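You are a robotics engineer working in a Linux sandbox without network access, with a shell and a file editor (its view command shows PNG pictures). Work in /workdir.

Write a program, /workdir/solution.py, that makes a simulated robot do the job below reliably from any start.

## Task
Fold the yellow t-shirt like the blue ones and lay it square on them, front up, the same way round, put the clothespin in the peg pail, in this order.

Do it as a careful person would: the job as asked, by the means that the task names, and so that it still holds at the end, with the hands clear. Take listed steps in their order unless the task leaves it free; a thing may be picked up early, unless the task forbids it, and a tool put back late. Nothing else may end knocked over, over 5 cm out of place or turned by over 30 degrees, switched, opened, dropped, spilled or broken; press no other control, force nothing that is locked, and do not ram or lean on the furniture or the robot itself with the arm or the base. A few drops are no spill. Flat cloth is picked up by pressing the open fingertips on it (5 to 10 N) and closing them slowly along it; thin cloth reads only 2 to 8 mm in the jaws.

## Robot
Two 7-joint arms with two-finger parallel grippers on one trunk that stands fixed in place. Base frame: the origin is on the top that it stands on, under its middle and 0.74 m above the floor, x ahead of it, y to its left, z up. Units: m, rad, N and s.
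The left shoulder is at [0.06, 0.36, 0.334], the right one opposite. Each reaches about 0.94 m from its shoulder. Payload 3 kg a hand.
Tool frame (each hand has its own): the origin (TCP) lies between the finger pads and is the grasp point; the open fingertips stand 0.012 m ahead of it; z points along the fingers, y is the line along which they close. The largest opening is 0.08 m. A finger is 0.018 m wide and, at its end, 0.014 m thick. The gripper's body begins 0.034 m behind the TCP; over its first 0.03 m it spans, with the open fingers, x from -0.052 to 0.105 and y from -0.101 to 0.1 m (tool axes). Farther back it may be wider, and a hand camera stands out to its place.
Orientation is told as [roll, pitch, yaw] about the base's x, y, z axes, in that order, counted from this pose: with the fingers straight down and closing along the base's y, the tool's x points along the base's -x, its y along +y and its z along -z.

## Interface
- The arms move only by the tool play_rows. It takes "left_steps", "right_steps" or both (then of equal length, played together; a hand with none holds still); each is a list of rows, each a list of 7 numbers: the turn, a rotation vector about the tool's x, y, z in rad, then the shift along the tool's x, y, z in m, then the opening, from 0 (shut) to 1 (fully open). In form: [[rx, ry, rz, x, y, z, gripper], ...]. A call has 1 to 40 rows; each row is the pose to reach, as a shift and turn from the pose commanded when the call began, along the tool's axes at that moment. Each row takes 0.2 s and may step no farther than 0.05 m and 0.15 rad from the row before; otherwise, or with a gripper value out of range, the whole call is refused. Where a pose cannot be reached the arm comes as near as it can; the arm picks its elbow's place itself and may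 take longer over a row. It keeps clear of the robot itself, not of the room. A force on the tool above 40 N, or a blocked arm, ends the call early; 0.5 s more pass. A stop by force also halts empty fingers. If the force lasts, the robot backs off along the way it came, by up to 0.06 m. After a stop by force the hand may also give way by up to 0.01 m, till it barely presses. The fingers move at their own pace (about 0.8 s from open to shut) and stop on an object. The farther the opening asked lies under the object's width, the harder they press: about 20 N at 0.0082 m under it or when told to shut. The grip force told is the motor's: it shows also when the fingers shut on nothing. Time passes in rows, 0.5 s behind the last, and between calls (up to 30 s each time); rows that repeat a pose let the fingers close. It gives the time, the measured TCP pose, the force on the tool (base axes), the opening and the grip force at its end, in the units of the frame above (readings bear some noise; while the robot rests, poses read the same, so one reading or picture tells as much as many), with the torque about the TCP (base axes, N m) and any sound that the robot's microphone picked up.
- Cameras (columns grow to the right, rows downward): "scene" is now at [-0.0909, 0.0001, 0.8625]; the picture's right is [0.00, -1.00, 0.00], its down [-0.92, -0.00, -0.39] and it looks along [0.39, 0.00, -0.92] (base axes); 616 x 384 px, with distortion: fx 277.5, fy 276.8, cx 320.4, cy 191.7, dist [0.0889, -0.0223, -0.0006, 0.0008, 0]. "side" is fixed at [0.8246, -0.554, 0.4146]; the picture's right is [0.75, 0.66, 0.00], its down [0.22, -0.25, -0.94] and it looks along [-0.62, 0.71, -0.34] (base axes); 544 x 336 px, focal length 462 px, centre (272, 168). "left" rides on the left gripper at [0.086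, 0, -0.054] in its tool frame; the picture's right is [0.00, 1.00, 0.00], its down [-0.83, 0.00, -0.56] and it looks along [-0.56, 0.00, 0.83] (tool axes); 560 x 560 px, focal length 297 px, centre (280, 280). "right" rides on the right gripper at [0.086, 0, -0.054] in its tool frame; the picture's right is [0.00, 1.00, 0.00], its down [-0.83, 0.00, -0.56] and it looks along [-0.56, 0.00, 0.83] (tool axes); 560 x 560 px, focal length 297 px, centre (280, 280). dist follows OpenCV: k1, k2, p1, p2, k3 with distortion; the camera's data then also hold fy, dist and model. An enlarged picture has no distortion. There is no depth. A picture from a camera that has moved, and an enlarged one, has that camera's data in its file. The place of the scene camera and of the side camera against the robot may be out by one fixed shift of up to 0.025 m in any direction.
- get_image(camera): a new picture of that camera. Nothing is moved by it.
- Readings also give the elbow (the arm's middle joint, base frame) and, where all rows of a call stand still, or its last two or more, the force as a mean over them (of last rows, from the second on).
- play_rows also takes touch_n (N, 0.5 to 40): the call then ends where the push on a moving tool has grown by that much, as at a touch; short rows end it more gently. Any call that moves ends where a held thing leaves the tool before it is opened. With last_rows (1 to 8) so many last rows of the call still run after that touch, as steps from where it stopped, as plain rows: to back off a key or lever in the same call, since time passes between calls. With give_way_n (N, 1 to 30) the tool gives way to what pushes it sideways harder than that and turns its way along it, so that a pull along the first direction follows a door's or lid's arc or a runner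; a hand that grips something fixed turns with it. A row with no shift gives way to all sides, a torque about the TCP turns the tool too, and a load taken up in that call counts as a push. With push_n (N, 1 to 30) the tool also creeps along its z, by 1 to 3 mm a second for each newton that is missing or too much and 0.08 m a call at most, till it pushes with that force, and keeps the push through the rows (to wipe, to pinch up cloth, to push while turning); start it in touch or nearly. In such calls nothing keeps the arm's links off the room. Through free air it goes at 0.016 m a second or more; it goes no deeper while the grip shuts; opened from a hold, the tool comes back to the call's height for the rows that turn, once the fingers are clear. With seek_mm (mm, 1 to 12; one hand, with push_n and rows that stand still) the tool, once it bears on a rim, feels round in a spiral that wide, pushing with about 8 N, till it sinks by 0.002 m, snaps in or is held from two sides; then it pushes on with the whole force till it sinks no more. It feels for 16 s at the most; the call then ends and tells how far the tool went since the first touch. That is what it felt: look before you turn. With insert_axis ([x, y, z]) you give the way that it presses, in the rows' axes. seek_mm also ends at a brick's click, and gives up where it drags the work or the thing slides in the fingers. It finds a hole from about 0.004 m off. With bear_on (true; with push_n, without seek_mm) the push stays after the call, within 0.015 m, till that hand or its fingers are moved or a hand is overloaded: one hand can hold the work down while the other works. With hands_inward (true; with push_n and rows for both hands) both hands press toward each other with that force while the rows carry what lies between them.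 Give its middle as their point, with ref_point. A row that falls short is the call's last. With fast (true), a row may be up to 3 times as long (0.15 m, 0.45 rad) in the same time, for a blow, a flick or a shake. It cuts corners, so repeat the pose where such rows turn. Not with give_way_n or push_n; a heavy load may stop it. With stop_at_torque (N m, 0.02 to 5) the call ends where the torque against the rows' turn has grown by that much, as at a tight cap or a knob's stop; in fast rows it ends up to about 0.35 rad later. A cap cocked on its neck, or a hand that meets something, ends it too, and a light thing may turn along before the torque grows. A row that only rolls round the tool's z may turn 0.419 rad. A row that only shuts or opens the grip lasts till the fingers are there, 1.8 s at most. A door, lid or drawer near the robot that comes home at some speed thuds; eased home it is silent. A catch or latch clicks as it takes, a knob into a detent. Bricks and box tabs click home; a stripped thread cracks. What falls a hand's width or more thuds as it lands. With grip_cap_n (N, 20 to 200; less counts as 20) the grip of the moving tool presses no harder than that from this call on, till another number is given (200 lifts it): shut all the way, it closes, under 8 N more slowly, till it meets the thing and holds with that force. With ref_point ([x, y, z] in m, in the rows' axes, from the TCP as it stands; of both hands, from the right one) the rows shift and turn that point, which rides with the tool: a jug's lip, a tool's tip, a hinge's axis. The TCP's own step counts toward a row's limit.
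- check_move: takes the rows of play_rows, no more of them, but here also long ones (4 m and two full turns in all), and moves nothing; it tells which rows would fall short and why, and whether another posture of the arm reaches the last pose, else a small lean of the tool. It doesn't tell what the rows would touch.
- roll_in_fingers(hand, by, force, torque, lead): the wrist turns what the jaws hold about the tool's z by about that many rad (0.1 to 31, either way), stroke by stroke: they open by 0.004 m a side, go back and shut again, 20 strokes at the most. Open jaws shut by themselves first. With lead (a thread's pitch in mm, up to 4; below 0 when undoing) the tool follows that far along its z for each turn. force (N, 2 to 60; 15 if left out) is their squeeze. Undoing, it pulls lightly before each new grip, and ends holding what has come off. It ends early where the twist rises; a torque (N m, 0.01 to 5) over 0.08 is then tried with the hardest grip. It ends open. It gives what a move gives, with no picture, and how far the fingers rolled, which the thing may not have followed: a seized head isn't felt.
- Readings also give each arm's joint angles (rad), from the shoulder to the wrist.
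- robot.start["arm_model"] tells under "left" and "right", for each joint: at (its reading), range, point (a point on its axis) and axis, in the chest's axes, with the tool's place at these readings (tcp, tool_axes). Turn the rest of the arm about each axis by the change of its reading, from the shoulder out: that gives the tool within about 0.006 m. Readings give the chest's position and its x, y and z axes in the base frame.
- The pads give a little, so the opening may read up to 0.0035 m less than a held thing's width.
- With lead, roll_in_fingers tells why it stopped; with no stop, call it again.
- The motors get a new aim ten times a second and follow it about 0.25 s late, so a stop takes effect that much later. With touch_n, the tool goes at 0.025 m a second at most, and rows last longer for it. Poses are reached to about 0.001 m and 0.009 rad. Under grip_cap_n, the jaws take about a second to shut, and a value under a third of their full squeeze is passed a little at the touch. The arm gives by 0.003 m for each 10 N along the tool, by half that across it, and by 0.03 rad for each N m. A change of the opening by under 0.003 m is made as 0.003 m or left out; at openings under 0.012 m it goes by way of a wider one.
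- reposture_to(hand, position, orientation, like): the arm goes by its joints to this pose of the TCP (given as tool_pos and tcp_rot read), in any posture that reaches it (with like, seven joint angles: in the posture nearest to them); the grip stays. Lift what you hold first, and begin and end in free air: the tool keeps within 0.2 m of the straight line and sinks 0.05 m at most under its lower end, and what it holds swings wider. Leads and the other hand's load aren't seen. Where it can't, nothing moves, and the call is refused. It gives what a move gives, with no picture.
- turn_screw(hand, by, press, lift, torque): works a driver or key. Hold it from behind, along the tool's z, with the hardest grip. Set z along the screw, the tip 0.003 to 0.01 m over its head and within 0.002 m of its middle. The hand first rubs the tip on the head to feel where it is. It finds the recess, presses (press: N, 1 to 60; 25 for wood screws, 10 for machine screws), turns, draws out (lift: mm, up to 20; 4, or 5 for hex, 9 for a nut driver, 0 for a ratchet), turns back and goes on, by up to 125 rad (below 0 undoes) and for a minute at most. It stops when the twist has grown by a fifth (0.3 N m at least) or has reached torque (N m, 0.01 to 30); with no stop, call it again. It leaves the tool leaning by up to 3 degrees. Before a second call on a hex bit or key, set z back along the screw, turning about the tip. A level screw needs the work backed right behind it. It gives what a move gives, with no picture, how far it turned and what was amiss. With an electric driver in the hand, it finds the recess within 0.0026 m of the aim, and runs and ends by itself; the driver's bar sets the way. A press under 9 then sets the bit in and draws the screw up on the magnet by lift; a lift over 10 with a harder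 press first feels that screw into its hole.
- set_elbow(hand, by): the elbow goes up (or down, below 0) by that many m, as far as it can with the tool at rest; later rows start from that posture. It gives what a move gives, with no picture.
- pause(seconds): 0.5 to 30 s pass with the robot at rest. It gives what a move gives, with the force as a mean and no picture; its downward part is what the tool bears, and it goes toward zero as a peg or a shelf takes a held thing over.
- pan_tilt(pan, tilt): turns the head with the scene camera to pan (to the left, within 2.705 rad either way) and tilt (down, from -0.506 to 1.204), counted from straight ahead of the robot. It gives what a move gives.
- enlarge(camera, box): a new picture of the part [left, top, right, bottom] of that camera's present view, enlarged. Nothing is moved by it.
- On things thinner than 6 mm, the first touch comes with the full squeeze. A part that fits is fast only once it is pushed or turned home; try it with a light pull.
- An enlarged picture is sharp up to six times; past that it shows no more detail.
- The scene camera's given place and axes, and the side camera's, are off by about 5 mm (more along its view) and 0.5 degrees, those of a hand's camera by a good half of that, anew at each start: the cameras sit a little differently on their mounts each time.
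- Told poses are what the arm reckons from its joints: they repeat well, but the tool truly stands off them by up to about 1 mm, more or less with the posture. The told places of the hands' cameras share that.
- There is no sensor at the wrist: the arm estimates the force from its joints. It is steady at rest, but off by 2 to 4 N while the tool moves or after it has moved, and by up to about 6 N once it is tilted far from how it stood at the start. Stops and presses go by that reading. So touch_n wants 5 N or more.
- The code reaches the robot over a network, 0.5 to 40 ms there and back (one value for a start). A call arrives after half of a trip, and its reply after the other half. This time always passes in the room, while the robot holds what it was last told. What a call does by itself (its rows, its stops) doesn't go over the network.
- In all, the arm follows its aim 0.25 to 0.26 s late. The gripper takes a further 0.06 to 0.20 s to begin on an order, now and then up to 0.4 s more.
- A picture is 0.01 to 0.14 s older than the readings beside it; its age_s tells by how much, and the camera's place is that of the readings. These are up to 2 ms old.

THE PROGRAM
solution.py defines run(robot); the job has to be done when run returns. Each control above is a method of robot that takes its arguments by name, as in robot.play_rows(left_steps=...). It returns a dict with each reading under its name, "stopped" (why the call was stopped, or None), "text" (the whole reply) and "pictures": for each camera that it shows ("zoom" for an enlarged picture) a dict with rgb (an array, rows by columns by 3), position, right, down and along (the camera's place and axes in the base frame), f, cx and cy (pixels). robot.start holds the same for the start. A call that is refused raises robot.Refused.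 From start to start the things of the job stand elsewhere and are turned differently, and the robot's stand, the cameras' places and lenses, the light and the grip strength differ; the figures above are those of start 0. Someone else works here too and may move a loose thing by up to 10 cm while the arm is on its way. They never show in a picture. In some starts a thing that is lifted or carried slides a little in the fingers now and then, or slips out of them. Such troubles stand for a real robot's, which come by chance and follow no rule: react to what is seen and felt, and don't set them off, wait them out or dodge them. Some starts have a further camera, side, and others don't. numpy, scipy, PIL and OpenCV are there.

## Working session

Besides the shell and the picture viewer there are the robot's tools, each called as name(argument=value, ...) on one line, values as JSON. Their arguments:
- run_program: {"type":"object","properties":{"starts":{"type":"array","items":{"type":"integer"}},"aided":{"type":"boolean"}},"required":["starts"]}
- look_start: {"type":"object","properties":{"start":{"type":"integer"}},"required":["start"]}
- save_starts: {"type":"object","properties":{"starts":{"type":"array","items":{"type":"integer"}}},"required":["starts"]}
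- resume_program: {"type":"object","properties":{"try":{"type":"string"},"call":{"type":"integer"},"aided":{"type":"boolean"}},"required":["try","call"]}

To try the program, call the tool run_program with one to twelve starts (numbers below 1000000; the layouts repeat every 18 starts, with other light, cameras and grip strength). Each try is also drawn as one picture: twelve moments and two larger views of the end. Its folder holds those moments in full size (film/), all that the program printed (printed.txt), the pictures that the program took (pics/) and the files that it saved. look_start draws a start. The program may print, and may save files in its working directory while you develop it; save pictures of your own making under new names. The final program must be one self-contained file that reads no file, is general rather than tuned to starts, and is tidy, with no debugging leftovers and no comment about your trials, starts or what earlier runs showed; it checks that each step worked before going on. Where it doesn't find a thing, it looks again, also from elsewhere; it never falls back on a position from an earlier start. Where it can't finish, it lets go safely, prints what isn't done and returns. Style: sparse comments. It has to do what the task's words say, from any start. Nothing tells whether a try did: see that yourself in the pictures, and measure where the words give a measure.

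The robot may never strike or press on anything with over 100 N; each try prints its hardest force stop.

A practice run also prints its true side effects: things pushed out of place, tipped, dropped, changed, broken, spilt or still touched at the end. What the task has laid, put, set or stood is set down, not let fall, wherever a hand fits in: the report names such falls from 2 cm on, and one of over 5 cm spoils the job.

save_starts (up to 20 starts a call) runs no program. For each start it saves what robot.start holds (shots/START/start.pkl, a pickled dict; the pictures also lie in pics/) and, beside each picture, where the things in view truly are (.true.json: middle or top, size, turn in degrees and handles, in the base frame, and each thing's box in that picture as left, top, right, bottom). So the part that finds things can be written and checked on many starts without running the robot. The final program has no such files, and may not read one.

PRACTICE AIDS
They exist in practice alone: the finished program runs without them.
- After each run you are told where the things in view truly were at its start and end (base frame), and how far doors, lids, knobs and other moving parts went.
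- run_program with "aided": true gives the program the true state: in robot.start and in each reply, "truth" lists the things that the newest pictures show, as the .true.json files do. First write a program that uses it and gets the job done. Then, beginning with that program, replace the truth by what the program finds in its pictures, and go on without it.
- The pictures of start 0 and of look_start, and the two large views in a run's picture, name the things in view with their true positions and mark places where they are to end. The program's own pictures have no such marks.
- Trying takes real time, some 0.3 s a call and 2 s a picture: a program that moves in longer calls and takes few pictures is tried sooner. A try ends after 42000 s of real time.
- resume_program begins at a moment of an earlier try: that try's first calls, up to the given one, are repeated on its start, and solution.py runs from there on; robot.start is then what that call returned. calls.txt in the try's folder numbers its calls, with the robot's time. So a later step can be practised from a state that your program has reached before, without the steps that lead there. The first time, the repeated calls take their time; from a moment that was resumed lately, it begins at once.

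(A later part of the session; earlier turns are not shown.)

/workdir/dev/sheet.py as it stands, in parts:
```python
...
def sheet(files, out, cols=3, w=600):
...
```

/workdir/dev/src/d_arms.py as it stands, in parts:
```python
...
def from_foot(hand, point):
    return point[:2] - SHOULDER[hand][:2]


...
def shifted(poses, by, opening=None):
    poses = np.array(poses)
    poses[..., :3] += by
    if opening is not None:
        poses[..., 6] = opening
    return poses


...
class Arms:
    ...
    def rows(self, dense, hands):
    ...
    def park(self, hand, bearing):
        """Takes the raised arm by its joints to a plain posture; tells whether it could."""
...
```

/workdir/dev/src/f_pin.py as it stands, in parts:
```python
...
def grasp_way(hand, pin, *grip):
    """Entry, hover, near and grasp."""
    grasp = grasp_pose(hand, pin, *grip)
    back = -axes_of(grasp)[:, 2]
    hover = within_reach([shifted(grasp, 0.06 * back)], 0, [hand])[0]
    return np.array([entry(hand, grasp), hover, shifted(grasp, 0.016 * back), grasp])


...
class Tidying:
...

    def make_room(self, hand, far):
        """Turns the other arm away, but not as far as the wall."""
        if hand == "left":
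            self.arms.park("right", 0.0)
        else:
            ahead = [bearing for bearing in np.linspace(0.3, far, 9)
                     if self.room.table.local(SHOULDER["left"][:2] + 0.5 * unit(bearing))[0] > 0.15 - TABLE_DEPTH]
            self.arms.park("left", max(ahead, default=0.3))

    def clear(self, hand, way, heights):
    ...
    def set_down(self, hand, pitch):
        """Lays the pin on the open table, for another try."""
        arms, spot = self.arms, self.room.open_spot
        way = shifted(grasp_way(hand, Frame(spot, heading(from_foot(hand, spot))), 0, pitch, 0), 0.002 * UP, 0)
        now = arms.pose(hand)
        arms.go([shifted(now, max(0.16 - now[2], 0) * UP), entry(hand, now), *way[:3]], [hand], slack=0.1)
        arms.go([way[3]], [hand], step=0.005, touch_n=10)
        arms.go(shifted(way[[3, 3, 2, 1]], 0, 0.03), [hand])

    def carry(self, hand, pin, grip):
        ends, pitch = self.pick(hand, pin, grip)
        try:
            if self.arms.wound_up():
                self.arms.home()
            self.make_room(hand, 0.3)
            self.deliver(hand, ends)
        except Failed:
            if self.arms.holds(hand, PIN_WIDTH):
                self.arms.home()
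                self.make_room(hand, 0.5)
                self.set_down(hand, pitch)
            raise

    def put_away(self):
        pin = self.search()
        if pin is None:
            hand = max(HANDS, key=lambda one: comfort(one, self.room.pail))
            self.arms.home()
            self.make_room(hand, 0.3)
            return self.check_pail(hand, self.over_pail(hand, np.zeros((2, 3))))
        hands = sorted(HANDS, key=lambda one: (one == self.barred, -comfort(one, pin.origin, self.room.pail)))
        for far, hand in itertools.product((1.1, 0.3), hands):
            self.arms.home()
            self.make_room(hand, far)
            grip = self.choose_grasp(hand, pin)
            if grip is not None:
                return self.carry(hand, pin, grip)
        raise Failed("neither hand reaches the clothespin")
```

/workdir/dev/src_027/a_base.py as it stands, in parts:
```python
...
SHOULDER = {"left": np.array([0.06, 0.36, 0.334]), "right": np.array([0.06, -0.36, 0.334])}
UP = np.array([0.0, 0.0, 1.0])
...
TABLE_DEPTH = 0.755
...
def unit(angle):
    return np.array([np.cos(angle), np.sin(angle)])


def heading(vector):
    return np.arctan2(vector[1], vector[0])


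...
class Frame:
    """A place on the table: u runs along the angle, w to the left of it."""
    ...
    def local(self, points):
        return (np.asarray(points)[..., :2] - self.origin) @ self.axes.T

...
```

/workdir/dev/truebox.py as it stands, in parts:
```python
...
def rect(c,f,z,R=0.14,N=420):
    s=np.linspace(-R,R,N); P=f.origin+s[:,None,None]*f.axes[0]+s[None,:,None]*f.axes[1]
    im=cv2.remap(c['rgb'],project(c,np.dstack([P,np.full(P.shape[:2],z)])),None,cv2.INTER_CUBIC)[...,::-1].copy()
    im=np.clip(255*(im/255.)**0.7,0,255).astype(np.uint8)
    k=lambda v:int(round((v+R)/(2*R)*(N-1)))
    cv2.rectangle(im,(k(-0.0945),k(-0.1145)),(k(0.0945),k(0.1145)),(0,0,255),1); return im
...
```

```bash
cd /workdir; for s in 53 39 36; do echo "== $s"; grep -h "RES" runs/033_start$s/log.txt | cut -c5-170; done
```

```text
== 53
0 0 .....+..+..+....++.+.++.++..+.........+........... [-0.01, -0.14, 0.01, 2.23, 0.0, 1.04, -0.0] [0.098, 0.36, 0.6581]
0.3 -0.3 ......................+..+............+........... [-0.32, -0.14, 0.02, 2.23, 0.0, 1.04, -0.0] [0.0971, 0.3709, 0.6579]
0.6 -0.6 .................................................. [-0.65, -0.14, 0.05, 2.24, 0.01, 1.04, -0.0] [0.0929, 0.3801, 0.658]
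0.5 0.0 .....+..+..+....++.+..+.++..+.........+........... [-0.06, -0.15, -0.43, 2.23, -0.08, 1.05, 0.06] [0.0849, 0.3959, 0.658]
0.5 0.4 +++..+..+..+....++.+.++.++..+.........+........... [0.32, -0.2, -0.79, 2.23, -0.17, 1.06, 0.13] [0.0739, 0.4172, 0.6549]
== 39
0 0 ++..+++.+..+++....+.+..++++++......++.....+....+.. [-0.03, -0.14, 0.03, 2.23, 0.0, 1.04, -0.0] [0.0981, 0.359, 0.658]
0.3 -0.3 ....................+..++++++......++.....+....+.. [-0.33, -0.14, 0.03, 2.23, 0.01, 1.05, -0.0] [0.097, 0.3701, 0.6582]
0.6 -0.6 ....................+.....+.+......++..........+.. [-0.65, -0.14, 0.05, 2.24, 0.01, 1.04, -0.01] [0.0921, 0.379, 0.658]
0.5 0.0 ++..+++.+..+++....+.+..++++++......++.....+....+.. [-0.06, -0.15, -0.43, 2.24, -0.08, 1.04, 0.06] [0.0841, 0.3961, 0.658]
0.5 0.4 ++..+++.+..+++....+.+.+++++++......++.....+....+.. [0.32, -0.2, -0.79, 2.23, -0.16, 1.05, 0.13] [0.0731, 0.417, 0.6552]
== 36
0 0 ++++++.+.++..+++.+++++++..+.+++++.++.+.+........+. [-0.01, -0.14, 0.01, 2.23, 0.0, 1.04, -0.0] [0.0981, 0.3592, 0.6578]
0.3 -0.3 ++++++.+.++..+++.+.+++++..+.+++++..+...+........+. [-0.31, -0.14, 0.01, 2.23, 0.0, 1.04, -0.0] [0.0968, 0.3708, 0.6579]
0.6 -0.6 ++++++.+.++..+++.+.+++++..+.+++++..+...+........+. [-0.66, -0.14, 0.06, 2.24, 0.01, 1.04, -0.01] [0.092, 0.379, 0.658]
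0.5 0.0 ++++++.+.++..+++.+++++++..+.+++++.++.+.+........+. [-0.04, -0.15, -0.44, 2.23, -0.07, 1.05, 0.05] [0.0852, 0.3959, 0.6579]
0.5 0.4 ++++++.+.++..+++.++++++++.+.+++++.++.+.+.....+..+. [0.32, -0.2, -0.79, 2.23, -0.16, 1.06, 0.12] [0.075, 0.417, 0.6551]
```

```bash
cd /workdir/dev; python - <<'E'
def sub(path, *pairs):
    s=open(path).read()
    for a,b in pairs:
        assert s.count(a)==1,(path,a,s.count(a))
        s=s.replace(a,b)
    open(path,'w').write(s)
sub('src/f_pin.py',
('''    def make_room(self, hand, far):
        """Turns the other arm away, but not as far as the wall."""
        if hand == "left":
            self.arms.park("right", 0.0)
        else:
            ahead = [bearing for bearing in np.linspace(0.3, far, 9)
                     if self.room.table.local(SHOULDER["left"][:2] + 0.5 * unit(bearing))[0] > 0.15 - TABLE_DEPTH]
            self.arms.park("left", max(ahead, default=0.3))
''','''    def make_room(self, hand, far=0.0):
        """Parks the other arm straight ahead; the left one up to far to its side, but short of the wall."""
        if hand == "left":
            self.arms.park("right", 0.0)
        else:
            free = [bearing for bearing in np.linspace(0, far, 12)
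                    if self.room.table.local(SHOULDER["left"][:2] + 0.5 * unit(bearing))[0] > 0.15 - TABLE_DEPTH]
            self.arms.park("left", max(free, default=0.0))
'''),
('''            self.make_room(hand, 0.3)
            self.deliver''','''            self.make_room(hand)
            self.deliver'''),
('''                self.make_room(hand, 0.5)
''','''                self.make_room(hand)
'''),
('''            self.make_room(hand, 0.3)
            return self.check''','''            self.make_room(hand)
            return self.check'''),
('''product((1.1, 0.3), hands)''','''product((1.1, 0.0), hands)'''),
('''        way = shifted(grasp_way(hand, Frame(spot, heading(from_foot(hand, spot))), 0, pitch, 0), 0.002 * UP, 0)
''','''        sideways = (pitch < 0) * (-1.5 if hand == "left" else 1.5)
        way = shifted(grasp_way(hand, Frame(spot, heading(from_foot(hand, spot))), sideways, pitch, 0), 0.002 * UP, 0)
'''),
)
E
./mk.sh; TAGS="release grasp search" python mock.py 0 10; sed -n '/def way_into_pail/,$p' src/f_pin.py
```

```text
## search doubt=1.302 at=[0.005, 0.214]
## grasp hand=right grip=[0.0, -0.18, 0.0] count=1 of=135
## release fall=0.046 pose=[0.197, 0.225, 0.056, 0.0, 0.0, 2.094, 0.0]
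0 times [29.1, 13.9, 19.1, 26.3, 1.7, 26.2]
## search doubt=0.693 at=[0.297, 0.483]
## grasp hand=left grip=[3.842, 0.3, 0.0] count=2 of=58
## release fall=0.046 pose=[0.402, 0.597, 0.056, 0.0, 0.0, 0.524, 0.0]
10 times [28.3, 13.7, 18.9, 31.7, 2.9, 24.6]
     1 ('lay_on_pile', 'right', np.float64(0.718), np.float64(0.91), -29, [0.49, 0.44, 0.09, 0.36, -0.84, 0.57])
    def way_into_pail(self, hand, ends):
        """Entry, hover and the pose that brings the pin closest to the pail's bottom."""
        heights, rated = self.room.heights(), []
        # The pail narrows downward; the fingers keep farther from its wall than the pin has to.
        hollows = [np.clip((distance_from(self.room.pail) - radius) / 0.16, 0.012, PAIL_TOP + 0.004) for radius in (0.036, 0.044)]
        for yaw, pitch, roll, aside in itertools.product(np.arange(12) * np.pi / 6, (-0.2, 0, 0.2, 0.4, 0.6), (-0.2, 0, 0.2), (0, 0.012)):
            pose = pose_at(hand, np.append(self.room.pail, 0), yaw, pitch, 0, roll)
            pin = ends @ axes_of(pose).T
            pose[:2] += toward_open(pose, aside)[:2] - 0.7 * pin[:, :2].mean(0)
            pose[2] = max(lowest(pose, heights, BODY) + 0.001, lowest(pose, hollows[0], FINGERS), lowest(pose, hollows[1], ends))
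            hover = shifted(pose, (PAIL_TOP + 0.018 - pose[2] - min(pin[:, 2].min(), -0.012)) * UP)
            if likely(hand, pose) and likely(hand, hover) and pose[2] + pin[:, 2].mean() < 0.058:
                cost = pose[2] + pin[:, 2].mean() + 0.3 * aside + 0.002 * abs(twist(hand, pose)) - 0.1 * min(from_robot(pose), 0.12)
                rated.append((cost, np.array([entry(hand, pose), hover, pose])))
        for way in shortlist(rated):
            if self.arms.reaches(way, [hand]):
                note("release", fall=way[-1, 2] + (ends @ axes_of(way[-1]).T)[:, 2].mean(), pose=way[-1])
                return way
        self.barred = hand
        raise Failed("this hand doesn't reach the pail")

    def over_pail(self, hand, ends):
        """Brings the hand over the pail, wherever that stands now, and gives the way into it."""
        arms, room = self.arms, self.room
        for _ in range(4):
            way = self.way_into_pail(hand, ends)
            arms.go(way[:2], [hand], step=0.035)
            pail = find_pail([arms.picture(hand)], distance_from(room.pail) < 0.14)
            snap(self, "over pail")
            if pail is not None and np.linalg.norm(pail - room.pail) < 0.025:
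                nearby = shifted(way, np.append(pail - room.pail, 0))
                if arms.reaches(nearby[1:], [hand]):
                    room.pail = pail
                    return nearby
            arms.go(way[:1], [hand])
            if pail is None:
                pail = find_pail([room.scene()] + [arms.picture(one) for one in HANDS], room.on_table(0))
                if pail is None:
                    raise Failed("the pail is no longer where it was")
                if np.linalg.norm(pail - room.pail) < 0.008:
                    return way
            room.pail = pail
        raise Failed("the pail doesn't stay put")

    def check_pail(self, hand, way):
        self.arms.go(shifted(way[1:2], 0, 0.028), [hand], step=0.025)
        inside = pin_in_pail(self.arms.picture(hand), self.room.pail)
        self.arms.go(shifted(way[:1], 0, 0.028), [hand])
        if not inside:
            raise Failed("the clothespin doesn't show in the pail")

    def deliver(self, hand, ends):
        arms = self.arms
        way = self.over_pail(hand, ends)
        arms.go([way[1]], [hand], step=0.02, slack=0.008)
        arms.go([way[2]], [hand], step=0.005, slack=0.008, touch_n=12)
        arms.go([shifted(way[2], 0, 0.028)] * 2, [hand])
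        self.check_pail(hand, way)

    def set_down(self, hand, pitch):
        """Lays the pin on the open table, for another try."""
        arms, spot = self.arms, self.room.open_spot
        sideways = (pitch < 0) * (-1.5 if hand == "left" else 1.5)
        way = shifted(grasp_way(hand, Frame(spot, heading(from_foot(hand, spot))), sideways, pitch, 0), 0.002 * UP, 0)
        now = arms.pose(hand)
        arms.go([shifted(now, max(0.16 - now[2], 0) * UP), entry(hand, now), *way[:3]], [hand], slack=0.1)
        arms.go([way[3]], [hand], step=0.005, touch_n=10)
        arms.go(shifted(way[[3, 3, 2, 1]], 0, 0.03), [hand])

    def carry(self, hand, pin, grip):
        ends, pitch = self.pick(hand, pin, grip)
        try:
            if self.arms.wound_up():
                self.arms.home()
            self.make_room(hand)
            self.deliver(hand, ends)
        except Failed:
            if self.arms.holds(hand, PIN_WIDTH):
                self.arms.home()
                self.make_room(hand)
                self.set_down(hand, pitch)
            raise

    def put_away(self):
        pin = self.search()
        if pin is None:
            hand = max(HANDS, key=lambda one: comfort(one, self.room.pail))
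            self.arms.home()
            self.make_room(hand)
            return self.check_pail(hand, self.over_pail(hand, np.zeros((2, 3))))
        hands = sorted(HANDS, key=lambda one: (one == self.barred, -comfort(one, pin.origin, self.room.pail)))
        for far, hand in itertools.product((1.1, 0.0), hands):
            self.arms.home()
            self.make_room(hand, far)
            grip = self.choose_grasp(hand, pin)
            if grip is not None:
                return self.carry(hand, pin, grip)
        raise Failed("neither hand reaches the clothespin")
```

run_program(starts=[54,56,57,59,61,62,64,65,66,69,70,71], aided=true)

```text
start 54: the program ran to its end; ended at 413 s after 893 calls; force stops 1, the hardest at 40 N; side effects: none; picture: runs/034_start54/film.png
truly, at the start (base frame, m): small yellow t-shirt middle [0.354, -0.155, 0.002], its own corners (two of the hem, then the upper outer ends) [[0.605, -0.291, 0.002], [0.563, 0.039, 0.002], [0.208, 0.081, 0.003], [0.272, -0.419, 0.003]], the middle of its top edge [0.153, -0.18, 0.002], 100% lying open; clothespin middle [0.006, 0.215, 0.005], turned -131.0 degrees; peg pail middle [0.199, 0.224, 0.043], turned 154.0 degrees; small folded blue t-shirt middle [0.488, 0.245, 0.031], turned 86.0 degrees; small folded blue t-shirt middle [0.478, 0.246, 0.01], turned 83.0 degrees
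truly, at the end (base frame, m): small yellow t-shirt middle [0.501, 0.243, 0.054], its own corners (two of the hem, then the upper outer ends) [[0.412, 0.228, 0.054], [0.415, 0.263, 0.049], [0.464, 0.185, 0.063], [0.486, 0.293, 0.05]], the middle of its top edge [0.385, 0.243, 0.043], 26% lying open; clothespin middle [0.006, 0.215, 0.005], turned -131.0 degrees; peg pail middle [0.198, 0.227, 0.043], turned 154.0 degrees; small folded blue t-shirt middle [0.488, 0.245, 0.031], turned 86.0 degrees; small folded blue t-shirt middle [0.478, 0.246, 0.01], turned 83.0 degrees

start 56: the program ran to its end; ended at 168 s after 145 calls; force stops 0; side effects: none; picture: runs/034_start56/film.png
truly, at the start (base frame, m): small yellow t-shirt middle [0.318, 0.097, 0.002], its own corners (two of the hem, then the upper outer ends) [[0.351, -0.187, 0.002], [0.597, 0.038, 0.002], [0.427, 0.351, 0.003], [0.055, 0.011, 0.003]], the middle of its top edge [0.182, 0.246, 0.002], 100% lying open; clothespin middle [0.26, 0.461, 0.005], turned 21.0 degrees; peg pail middle [0.48, 0.533, 0.043], turned 44.0 degrees; small folded blue t-shirt middle [0.659, 0.339, 0.031], turned 59.0 degrees; small folded blue t-shirt middle [0.643, 0.337, 0.01], turned 56.0 degrees
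truly, at the end (base frame, m): small yellow t-shirt middle [0.666, 0.329, 0.054], its own corners (two of the hem, then the upper outer ends) [[0.582, 0.365, 0.055], [0.618, 0.418, 0.053], [0.633, 0.3, 0.05], [0.669, 0.409, 0.061]], the middle of its top edge [0.584, 0.384, 0.043], 25% lying open; clothespin middle [0.477, 0.538, 0.009], turned 30.0 degrees; peg pail middle [0.48, 0.533, 0.043], turned 44.0 degrees; small folded blue t-shirt middle [0.661, 0.339, 0.031], turned 59.0 degrees; small folded blue t-shirt middle [0.645, 0.337, 0.01], turned 57.0 degrees

start 57: the program ran to its end; ended at 185 s after 149 calls; force stops 0; side effects: none; picture: runs/034_start57/film.png
truly, at the start (base frame, m): small yellow t-shirt middle [0.374, -0.154, 0.002], its own corners (two of the hem, then the upper outer ends) [[0.576, -0.356, 0.002], [0.629, -0.027, 0.002], [0.301, 0.113, 0.003], [0.22, -0.385, 0.003]], the middle of its top edge [0.174, -0.122, 0.002], 100% lying open; clothespin middle [0.002, 0.194, 0.005], turned 46.0 degrees; peg pail middle [0.248, 0.343, 0.043], turned 65.0 degrees; small folded blue t-shirt middle [0.515, 0.28, 0.031], turned 81.0 degrees; small folded blue t-shirt middle [0.505, 0.284, 0.01], turned 79.0 degrees
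truly, at the end (base frame, m): small yellow t-shirt middle [0.531, 0.284, 0.056], its own corners (two of the hem, then the upper outer ends) [[0.446, 0.281, 0.053], [0.445, 0.301, 0.05], [0.499, 0.23, 0.06], [0.543, 0.281, 0.057]], the middle of its top edge [0.427, 0.27, 0.044], 25% lying open; clothespin middle [0.252, 0.343, 0.009], turned 153.0 degrees; peg pail middle [0.248, 0.343, 0.043], turned 65.0 degrees; small folded blue t-shirt middle [0.515, 0.28, 0.031], turned 81.0 degrees; small folded blue t-shirt middle [0.505, 0.284, 0.01], turned 79.0 degrees

start 59: the program ran to its end; ended at 404 s after 304 calls; force stops 1, the hardest at 40 N; side effects: none; picture: runs/034_start59/film.png
truly, at the start (base frame, m): small yellow t-shirt middle [0.36, -0.145, 0.002], its own corners (two of the hem, then the upper outer ends) [[0.613, -0.277, 0.002], [0.566, 0.053, 0.002], [0.211, 0.089, 0.003], [0.282, -0.411, 0.003]], the middle of its top edge [0.159, -0.173, 0.002], 100% lying open; clothespin middle [0.077, 0.225, 0.005], turned 90.0 degrees; peg pail middle [0.209, 0.248, 0.043], turned -83.0 degrees; small folded blue t-shirt middle [0.496, 0.315, 0.031], turned 76.0 degrees; small folded blue t-shirt middle [0.487, 0.315, 0.01], turned 74.0 degrees
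truly, at the end (base frame, m): small yellow t-shirt middle [0.506, 0.312, 0.054], its own corners (two of the hem, then the upper outer ends) [[0.413, 0.319, 0.057], [0.421, 0.344, 0.047], [0.466, 0.267, 0.055], [0.501, 0.35, 0.05]], the middle of its top edge [0.401, 0.334, 0.049], 25% lying open; clothespin middle [0.268, 0.327, 0.009], turned 150.0 degrees; peg pail middle [0.26, 0.331, 0.043], turned -84.0 degrees; small folded blue t-shirt middle [0.496, 0.315, 0.031], turned 76.0 degrees; small folded blue t-shirt middle [0.487, 0.315, 0.01], turned 74.0 degrees

start 61: the program ran to its end; ended at 178 s after 145 calls; force stops 0; side effects: none; picture: runs/034_start61/film.png
truly, at the start (base frame, m): small yellow t-shirt middle [0.339, 0.109, 0.002], its own corners (two of the hem, then the upper outer ends) [[0.408, -0.168, 0.002], [0.623, 0.086, 0.002], [0.414, 0.375, 0.003], [0.089, -0.01, 0.003]], the middle of its top edge [0.184, 0.24, 0.002], 100% lying open; clothespin middle [0.219, 0.595, 0.005], turned 127.0 degrees; peg pail middle [0.41, 0.525, 0.043], turned -109.0 degrees; small folded blue t-shirt middle [0.703, 0.369, 0.031], turned 57.0 degrees
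truly, at the end (base frame, m): small yellow t-shirt middle [0.7, 0.358, 0.056], its own corners (two of the hem, then the upper outer ends) [[0.62, 0.417, 0.053], [0.632, 0.425, 0.052], [0.676, 0.325, 0.05], [0.726, 0.416, 0.055]], the middle of its top edge [0.62, 0.429, 0.06], 24% lying open; clothespin middle [0.42, 0.518, 0.009], turned 50.0 degrees; peg pail middle [0.409, 0.524, 0.043], turned -109.0 degrees; small folded blue t-shirt middle [0.703, 0.369, 0.031], turned 57.0 degrees; small folded blue t-shirt middle [0.687, 0.368, 0.01], turned 54.0 degrees

start 62: the program ran to its end; ended at 189 s after 153 calls; force stops 0; side effects: none; picture: runs/034_start62/film.png
truly, at the start (base frame, m): small yellow t-shirt middle [0.385, -0.174, 0.002], its own corners (two of the hem, then the upper outer ends) [[0.623, -0.331, 0.002], [0.609, 0.002, 0.002], [0.26, 0.073, 0.003], [0.281, -0.431, 0.003]], the middle of its top edge [0.182, -0.183, 0.002], 100% lying open; clothespin middle [0.126, 0.07, 0.005], turned -74.0 degrees; peg pail middle [0.231, 0.306, 0.043], turned -82.0 degrees; small folded blue t-shirt middle [0.48, 0.317, 0.031], turned 62.0 degrees; small folded blue t-shirt middle [0.471, 0.313, 0.01], turned 59.0 degrees
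truly, at the end (base frame, m): small yellow t-shirt middle [0.489, 0.314, 0.054], its own corners (two of the hem, then the upper outer ends) [[0.405, 0.34, 0.05], [0.423, 0.364, 0.05], [0.43, 0.265, 0.057], [0.467, 0.334, 0.047]], the middle of its top edge [0.389, 0.346, 0.057], 25% lying open; clothespin middle [0.23, 0.31, 0.009], turned -27.0 degrees; peg pail middle [0.231, 0.306, 0.043], turned -82.0 degrees; small folded blue t-shirt middle [0.48, 0.317, 0.031], turned 62.0 degrees; small folded blue t-shirt middle [0.471, 0.313, 0.01], turned 59.0 degrees

start 64: the program ran to its end; ended at 201 s after 160 calls; force stops 0; side effects: none; picture: runs/034_start64/film.png
truly, at the start (base frame, m): small yellow t-shirt middle [0.339, 0.105, 0.002], its own corners (two of the hem, then the upper outer ends) [[0.385, -0.177, 0.002], [0.621, 0.058, 0.002], [0.437, 0.364, 0.003], [0.08, 0.008, 0.003]], the middle of its top edge [0.196, 0.248, 0.002], 100% lying open; clothespin middle [0.298, 0.483, 0.005], turned -27.0 degrees; peg pail middle [0.406, 0.596, 0.043], turned 78.0 degrees; small folded blue t-shirt middle [0.604, 0.413, 0.031], turned 30.0 degrees; small folded blue t-shirt middle [0.598, 0.42, 0.01], turned 28.0 degrees
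truly, at the end (base frame, m): small yellow t-shirt middle [0.599, 0.402, 0.056], its own corners (two of the hem, then the upper outer ends) [[0.549, 0.465, 0.051], [0.564, 0.478, 0.052], [0.62, 0.4, 0.051], [0.638, 0.459, 0.057]], the middle of its top edge [0.566, 0.49, 0.043], 23% lying open; clothespin middle [0.424, 0.58, 0.009], turned 42.0 degrees; peg pail middle [0.407, 0.597, 0.043], turned 77.0 degrees; small folded blue t-shirt middle [0.604, 0.413, 0.031], turned 30.0 degrees; small folded blue t-shirt middle [0.598, 0.42, 0.01], turned 28.0 degrees

start 65: the program ran to its end; ended at 186 s after 145 calls; force stops 0; side effects: none; picture: runs/034_start65/film.png
truly, at the start (base frame, m): small yellow t-shirt middle [0.317, 0.119, 0.002], its own corners (two of the hem, then the upper outer ends) [[0.393, -0.156, 0.002], [0.602, 0.103, 0.002], [0.387, 0.387, 0.003], [0.07, -0.006, 0.003]], the middle of its top edge [0.16, 0.246, 0.002], 100% lying open; clothespin middle [0.28, 0.48, 0.005], turned 73.0 degrees; peg pail middle [0.493, 0.562, 0.043], turned 46.0 degrees
truly, at the end (base frame, m): small yellow t-shirt middle [0.692, 0.393, 0.057], its own corners (two of the hem, then the upper outer ends) [[0.598, 0.399, 0.05], [0.616, 0.449, 0.055], [0.705, 0.393, 0.051], [0.685, 0.459, 0.058]], the middle of its top edge [0.606, 0.426, 0.043], 24% lying open; clothespin middle [0.499, 0.541, 0.009], turned 16.0 degrees; peg pail middle [0.493, 0.562, 0.043], turned 46.0 degrees; small folded blue t-shirt middle [0.683, 0.401, 0.031], turned 67.0 degrees; small folded blue t-shirt middle [0.672, 0.401, 0.01], turned 64.0 degrees

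start 66: the program ran to its end; ended at 194 s after 154 calls; force stops 0; side effects: none; picture: runs/034_start66/film.png
truly, at the start (base frame, m): small yellow t-shirt middle [0.36, -0.098, 0.002], its own corners (two of the hem, then the upper outer ends) [[0.632, -0.183, 0.002], [0.527, 0.133, 0.002], [0.178, 0.105, 0.002], [0.331, -0.373, 0.003]], the middle of its top edge [0.168, -0.162, 0.002], 100% lying open; clothespin middle [0.074, 0.193, 0.005], turned -140.0 degrees; peg pail middle [0.232, 0.315, 0.043], turned 10.0 degrees; small folded blue t-shirt middle [0.49, 0.344, 0.031], turned 79.0 degrees; small folded blue t-shirt middle [0.48, 0.346, 0.01], turned 76.0 degrees
truly, at the end (base frame, m): small yellow t-shirt middle [0.497, 0.338, 0.056], its own corners (two of the hem, then the upper outer ends) [[0.393, 0.333, 0.062], [0.396, 0.36, 0.046], [0.463, 0.289, 0.056], [0.51, 0.383, 0.058]], the middle of its top edge [0.398, 0.354, 0.056], 23% lying open; clothespin middle [0.235, 0.315, 0.009], turned -30.0 degrees; peg pail middle [0.232, 0.315, 0.043], turned 10.0 degrees; small folded blue t-shirt middle [0.489, 0.344, 0.031], turned 79.0 degrees; small folded blue t-shirt middle [0.48, 0.346, 0.01], turned 76.0 degrees

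start 69: the program ran to its end; ended at 172 s after 148 calls; force stops 0; side effects: none; picture: runs/034_start69/film.png
truly, at the start (base frame, m): small yellow t-shirt middle [0.326, 0.093, 0.002], its own corners (two of the hem, then the upper outer ends) [[0.36, -0.19, 0.002], [0.605, 0.035, 0.002], [0.435, 0.348, 0.003], [0.063, 0.007, 0.003]], the middle of its top edge [0.189, 0.242, 0.002], 100% lying open; clothespin middle [0.335, 0.506, 0.005], turned 33.0 degrees; peg pail middle [0.478, 0.485, 0.043], turned 132.0 degrees; small folded blue t-shirt middle [0.67, 0.3, 0.031], turned 40.0 degrees; small folded blue t-shirt middle [0.664, 0.308, 0.01], turned 38.0 degrees
truly, at the end (base frame, m): small yellow t-shirt middle [0.678, 0.289, 0.055], its own corners (two of the hem, then the upper outer ends) [[0.604, 0.344, 0.051], [0.631, 0.367, 0.052], [0.649, 0.273, 0.05], [0.705, 0.35, 0.055]], the middle of its top edge [0.623, 0.37, 0.045], 24% lying open; clothespin middle [0.471, 0.488, 0.01], turned 31.0 degrees; peg pail middle [0.478, 0.485, 0.043], turned 132.0 degrees; small folded blue t-shirt middle [0.674, 0.3, 0.031], turned 41.0 degrees; small folded blue t-shirt middle [0.667, 0.308, 0.01], turned 38.0 degrees

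start 70: the program ran to its end; ended at 185 s after 151 calls; force stops 0; side effects: none; picture: runs/034_start70/film.png
truly, at the start (base frame, m): small yellow t-shirt middle [0.318, 0.074, 0.002], its own corners (two of the hem, then the upper outer ends) [[0.374, -0.206, 0.002], [0.601, 0.037, 0.002], [0.406, 0.336, 0.003], [0.062, -0.033, 0.003]], the middle of its top edge [0.17, 0.212, 0.002], 100% lying open; clothespin middle [0.202, 0.533, 0.005], turned -102.0 degrees; peg pail middle [0.479, 0.499, 0.043], turned 33.0 degrees
truly, at the end (base frame, m): small yellow t-shirt middle [0.716, 0.324, 0.054], its own corners (two of the hem, then the upper outer ends) [[0.635, 0.366, 0.057], [0.653, 0.39, 0.052], [0.67, 0.286, 0.05], [0.725, 0.403, 0.057]], the middle of its top edge [0.638, 0.38, 0.043], 24% lying open; clothespin middle [0.48, 0.506, 0.009], turned -169.0 degrees; peg pail middle [0.479, 0.499, 0.043], turned 33.0 degrees; small folded blue t-shirt middle [0.707, 0.327, 0.031], turned 53.0 degrees; small folded blue t-shirt middle [0.692, 0.328, 0.01], turned 51.0 degrees

start 71: the program ran to its end; ended at 192 s after 189 calls; force stops 0; side effects: none; picture: runs/034_start71/film.png
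truly, at the start (base frame, m): small yellow t-shirt middle [0.356, -0.142, 0.002], its own corners (two of the hem, then the upper outer ends) [[0.591, -0.303, 0.002], [0.583, 0.03, 0.002], [0.235, 0.107, 0.003], [0.247, -0.397, 0.002]], the middle of its top edge [0.153, -0.147, 0.002], 100% lying open; clothespin middle [0.01, 0.203, 0.005], turned -32.0 degrees; peg pail middle [0.247, 0.377, 0.043], turned 103.0 degrees; small folded blue t-shirt middle [0.491, 0.221, 0.031], turned 100.0 degrees; small folded blue t-shirt middle [0.48, 0.209, 0.01], turned 97.0 degrees
truly, at the end (base frame, m): small yellow t-shirt middle [0.505, 0.215, 0.055], its own corners (two of the hem, then the upper outer ends) [[0.412, 0.166, 0.049], [0.409, 0.21, 0.056], [0.495, 0.144, 0.06], [0.506, 0.234, 0.055]], the middle of its top edge [0.401, 0.196, 0.047], 24% lying open; clothespin middle [0.236, 0.382, 0.01], turned 31.0 degrees; peg pail middle [0.247, 0.377, 0.043], turned 102.0 degrees; small folded blue t-shirt middle [0.491, 0.221, 0.031], turned 100.0 degrees; small folded blue t-shirt middle [0.48, 0.209, 0.01], turned 97.0 degrees
```

```bash
cd /workdir; for s in 54 59; do echo "== $s"; grep -vE "^## (check|pin\?|pile|room|plan|half|peel|moved)|^-- |^    [lr] |^t=.*stop=None" runs/034_start$s/log.txt | cut -c1-200 | sed -n '/## laid/,$p'; done
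```

```text
== 54
## laid length=0.223 width=0.185 off=[0.002, 0.002] turn=2.754 pile=[0.212, 0.187] corner=0.012 square=True
done: the shirt lies square on the pile
## pail at=[0.202, 0.24] score=0.480
## search doubt=1.375 at=[-0.001, 0.224]
put away: neither hand reaches the clothespin
## pail at=[0.202, 0.24] score=0.477
## search doubt=1.368 at=[-0.001, 0.224]
put away: neither hand reaches the clothespin
## pail at=[0.202, 0.24] score=0.477
## search doubt=1.479 at=[-0.001, 0.223]
put away: neither hand reaches the clothespin
## pail at=[0.202, 0.24] score=0.485
## search doubt=1.360 at=[-0.001, 0.224]
put away: neither hand reaches the clothespin
## pail at=[0.202, 0.24] score=0.476
## search doubt=1.368 at=[-0.001, 0.224]
put away: neither hand reaches the clothespin
## pail at=[0.202, 0.24] score=0.486
## search doubt=1.368 at=[-0.001, 0.224]
put away: neither hand reaches the clothespin
not done: putting the clothespin in the pail
== 59
## laid length=0.218 width=0.179 off=[-0.0, 0.004] turn=3.679 pile=[0.212, 0.187] corner=0.015 square=True
done: the shirt lies square on the pile
## pail at=[0.208, 0.256] score=0.626
## search doubt=1.194 at=[0.074, 0.234]
## grasp hand=right grip=[-0.4, -0.35, -0.024] count=0 of=22
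## pin at=[0.076, 0.226] angle=90.000 shift=0.008
## release fall=0.038 pose=[0.215, 0.245, 0.056, 0.0, 0.0, 2.094, 0.0]
## pail at=[0.254, 0.304] score=0.071
## pail at=[0.132, 0.486] score=0.576
t=207.1 wall=3948 rows=31 stop=stopped in row 31 (right hand): the held thing left the tool; the commanded pose is now the measured one
    TEXT time: 207.1 | left_tool_pos: [0.5606, 0.3595, 0.3301] | left_tcp_rot: [-0.002, 0.004, 0.001] | left_contact_force: [-0.2, 0.3, -0.5] | left_wrist_torque: [-0.06, 0.12, -0.13] | left_opening: 
put away: a move was stopped: stopped in row 31 (right hand): the held thing left the tool; the commanded pose is now the measured one
## pail at=[0.258, 0.33] score=0.613
## search doubt=0.646 at=[0.44, -0.114]
## grasp hand=left grip=[3.142, 0.0, 0.0] count=0 of=648
## pin at=[0.439, -0.113] angle=92.490 shift=0.002
put away: this hand doesn't reach the pail
## pail at=[0.26, 0.33] score=0.602
## search doubt=0.666 at=[0.379, -0.142]
## grasp hand=right grip=[0.0, 0.0, 0.0] count=0 of=654
## pin at=[0.375, -0.143] angle=122.471 shift=0.004
## release fall=0.048 pose=[0.26, 0.33, 0.056, 0.0, 0.0, 2.618, 0.0]
t=303.7 wall=4230 rows=14 stop=stopped in row 9 (right hand): the held thing left the tool; the commanded pose is now the measured one
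    TEXT time: 303.7 | left_tool_pos: [0.5603, 0.3606, 0.3298] | left_tcp_rot: [0.002, 0.004, 0.0] | left_contact_force: [-0.8, -0.5, -0.3] | left_wrist_torque: [0.04, -0.09, -0.03] | left_opening: 0.
put away: a move was stopped: stopped in row 9 (right hand): the held thing left the tool; the commanded pose is now the measured one
## pail at=[0.258, 0.33] score=0.593
## search doubt=0.730 at=[0.387, 0.181]
## grasp hand=left grip=[2.142, 0.6, 0.0] count=0 of=8
## pin at=[0.388, 0.185] angle=148.570 shift=0.004
## grasp hand=left grip=[2.142, 0.75, 0.0] count=0 of=4
## pin at=[0.388, 0.185] angle=148.570 shift=0.001
t=350.0 wall=4403 rows=11 stop=stopped in row 6 (left hand): the held thing left the tool; the commanded pose is now the measured one
    TEXT time: 350.0 | left_tool_pos: [0.4316, 0.111, 0.1178] | left_tcp_rot: [0.002, 0.749, -1.543] | left_contact_force: [0.0, -1.7, 2.0] | left_wrist_torque: [-0.34, 0.02, -0.07] | left_opening: 0.
put away: a move was stopped: stopped in row 6 (left hand): the held thing left the tool; the commanded pose is now the measured one
## pail at=[0.258, 0.33] score=0.613
## search doubt=0.578 at=[0.409, 0.126]
## grasp hand=right grip=[0.0, 0.0, 0.0] count=0 of=315
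## pin at=[0.408, 0.13] angle=90.000 shift=0.004
## release fall=0.048 pose=[0.258, 0.33, 0.056, 0.0, 0.0, 2.618, 0.0]
## pail at=[0.266, 0.328] score=1.869
done: the clothespin is in the pail
```

```bash
cd /workdir; for s in 54 56 57 59 61 62 64 65 66 69 70 71; do f=runs/034_start$s/log.txt; echo "$s $(grep -h '## variant' $f | cut -c16-) $(grep -h '## bundle' $f | cut -c11-)"; grep -h "## laid" $f | cut -c9-; grep -hE "^(turn|fold|lay|check|put|not done)" $f | cut -c1-120 | head -8; done; cd dev; python truebox.py 034 54 56 57 59 61 62 64 65 66 69 70 71
```

```text
54 {'COLLAR_LANDS': 0.05, 'PLEAT': 0.056} length=0.229 width=0.180 red=53.720
length=0.223 width=0.185 off=[0.002, 0.002] turn=2.754 pile=[0.212, 0.187] corner=0.012 square=True
fold half: a hand didn't get hold of the shirt
put away: neither hand reaches the clothespin
put away: neither hand reaches the clothespin
put away: neither hand reaches the clothespin
put away: neither hand reaches the clothespin
put away: neither hand reaches the clothespin
put away: neither hand reaches the clothespin
not done: putting the clothespin in the pail
56 {'COLLAR_LANDS': 0.043, 'PLEAT': 0.06} length=0.219 width=0.181 red=52.600
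length=0.211 width=0.181 off=[0.003, -0.003] turn=-0.295 pile=[0.212, 0.185] corner=0.006 square=True
57 {'COLLAR_LANDS': 0.05, 'PLEAT': 0.056} length=0.224 width=0.175 red=52.920
length=0.220 width=0.176 off=[0.005, 0.01] turn=7.632 pile=[0.21, 0.185] corner=0.030 square=False
not done: the shirt is on the pile, but not square on it
59 {'COLLAR_LANDS': 0.05, 'PLEAT': 0.056} length=0.220 width=0.176 red=53.200
length=0.218 width=0.179 off=[-0.0, 0.004] turn=3.679 pile=[0.212, 0.187] corner=0.015 square=True
put away: a move was stopped: stopped in row 31 (right hand): the held thing left the tool; the commanded pose is now th
put away: this hand doesn't reach the pail
put away: a move was stopped: stopped in row 9 (right hand): the held thing left the tool; the commanded pose is now the
put away: a move was stopped: stopped in row 6 (left hand): the held thing left the tool; the commanded pose is now the 
61 {'COLLAR_LANDS': 0.043, 'PLEAT': 0.06} length=0.216 width=0.177 red=55.520
length=0.215 width=0.178 off=[-0.005, -0.001] turn=-4.995 pile=[0.216, 0.189] corner=0.016 square=True
62 {'COLLAR_LANDS': 0.043, 'PLEAT': 0.06} length=0.213 width=0.184 red=50.040
length=0.217 width=0.182 off=[0.002, 0.007] turn=5.025 pile=[0.212, 0.187] corner=0.019 square=True
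64 {'COLLAR_LANDS': 0.043, 'PLEAT': 0.06} length=0.220 width=0.176 red=59.400
length=0.208 width=0.176 off=[-0.002, -0.007] turn=-4.874 pile=[0.211, 0.187] corner=0.022 square=True
65 {'COLLAR_LANDS': 0.043, 'PLEAT': 0.06} length=0.214 width=0.182 red=52.040
length=0.209 width=0.181 off=[0.003, 0.0] turn=4.829 pile=[0.212, 0.186] corner=0.013 square=True
66 {'COLLAR_LANDS': 0.05, 'PLEAT': 0.056} length=0.216 width=0.179 red=48.320
length=0.208 width=0.178 off=[-0.002, -0.001] turn=3.096 pile=[0.214, 0.189] corner=0.013 square=True
69 {'COLLAR_LANDS': 0.05, 'PLEAT': 0.056} length=0.217 width=0.176 red=51.280
length=0.213 width=0.177 off=[-0.0, -0.0] turn=0.635 pile=[0.208, 0.183] corner=0.005 square=True
70 {'COLLAR_LANDS': 0.043, 'PLEAT': 0.06} length=0.218 width=0.174 red=54.800
length=0.211 width=0.175 off=[0.003, 0.005] turn=4.945 pile=[0.212, 0.185] corner=0.020 square=True
71 {'COLLAR_LANDS': 0.043, 'PLEAT': 0.06} length=0.219 width=0.181 red=52.360
length=0.211 width=0.182 off=[0.004, -0.004] turn=-0.187 pile=[0.211, 0.186] corner=0.006 square=True
```

View /workdir/pics/sheet.png

```text
read_image /workdir/pics/sheet.png failed: ret.returncode=1, ret.stderr=b'convert: the picture is 1680x5040 pixels; each side may be at most 4096\n'
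```

```bash
cd /workdir/dev; cat truebox.py; cat tiles.py; python tiles.py 034 laid 420 4 54 56 57 59 61 62 64 65 66 69 70 71; python -c "
from PIL import Image; print(Image.open('/workdir/pics/sheet.png').size)"
```

```text
from moved import *
import re,sys
M['note']=lambda *a,**k:None
run=sys.argv[1]; rows=[]
def rect(c,f,z,R=0.14,N=420):
    s=np.linspace(-R,R,N); P=f.origin+s[:,None,None]*f.axes[0]+s[None,:,None]*f.axes[1]
    im=cv2.remap(c['rgb'],project(c,np.dstack([P,np.full(P.shape[:2],z)])),None,cv2.INTER_CUBIC)[...,::-1].copy()
    im=np.clip(255*(im/255.)**0.7,0,255).astype(np.uint8)
    k=lambda v:int(round((v+R)/(2*R)*(N-1)))
    cv2.rectangle(im,(k(-0.0945),k(-0.1145)),(k(0.0945),k(0.1145)),(0,0,255),1); return im
for s in sys.argv[2:]:
    d=f'../runs/{run}_start{s}'; L=open(d+'/log.txt').read()
    T=[eval(x) for x in re.findall(r'## truth \w+ (\{.*\})',L)]; b=max([t for t in T if 'blue' in t['name']],key=lambda t:t['centre'][2])
    f=Frame(b['centre'],np.radians(b['yaw']-90))
    P=[p[:-4] for p in sorted(glob.glob(d+'/pics/*.png')) if '000_' not in p and ('left' in p or 'right' in p)]
    cams=[load(p) for p in P]; cs=pickle.load(open(sorted(glob.glob(d+'/cams_*bundle.pkl'))[0],'rb'))
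    k=next(i for i,c in enumerate(cams) if c['rgb'].shape==cs[0]['rgb'].shape and (c['rgb']==cs[0]['rgb']).all())
    laid=pickle.load(open(sorted(glob.glob(d+'/cams_*laid.pkl'))[-1],'rb'))
    rows.append(np.hstack([rect(c,f,0.037) for c in cams[k-2:k]]+[rect(c,f,0.056) for c in laid]))
cv2.imwrite('../pics/sheet.png',np.vstack(rows))
import sys,glob,cv2,numpy as np
run,tag=sys.argv[1:3]; size=int(sys.argv[3]); cols=int(sys.argv[4]); T=[]
for s in sys.argv[5:]:
    for f in sorted(glob.glob(f'/workdir/runs/{run}_start{s}/s[hn]*_{tag}.png'))[:1 if tag=='bundle' else 9]:
        im=cv2.imread(f); im=cv2.resize(im,(size*im.shape[1]//im.shape[0],size),interpolation=cv2.INTER_AREA)
        cv2.putText(im,s,(5,size-8),0,0.8,(0,255,255),2); T.append(im)
W=max(t.shape[1] for t in T); T=[np.pad(t,((0,0),(0,W-t.shape[1]),(0,0))) for t in T]; T+=[T[0]*0]*(-len(T)%cols)
cv2.imwrite('/workdir/pics/sheet.png',np.vstack([np.hstack(T[i:i+cols]) for i in range(0,len(T),cols)]))
(3360, 1260)
```

```bash
cd /workdir/dev; python - <<'E'
s=open('truebox.py').read()
s=s.replace("rows.append(np.hstack([rect(c,f,0.037) for c in cams[k-2:k]]+[rect(c,f,0.056) for c in laid]))\ncv2.imwrite('../pics/sheet.png',np.vstack(rows))",
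"""im=np.hstack([rect(c,f,0.056,N=330) for c in laid]); cv2.putText(im,s,(5,22),0,0.8,(0,255,255),2); rows.append(im)
rows+=[rows[0]*0]*(-len(rows)%3)
cv2.imwrite('../pics/sheet.png',np.vstack([np.hstack(rows[i:i+3]) for i in range(0,len(rows),3)]))""")
open('truebox2.py','w').write(s)
E
python truebox2.py 034 54 56 57 59 61 62 64 65 66 69 70 71
```

```text
(no output)
```

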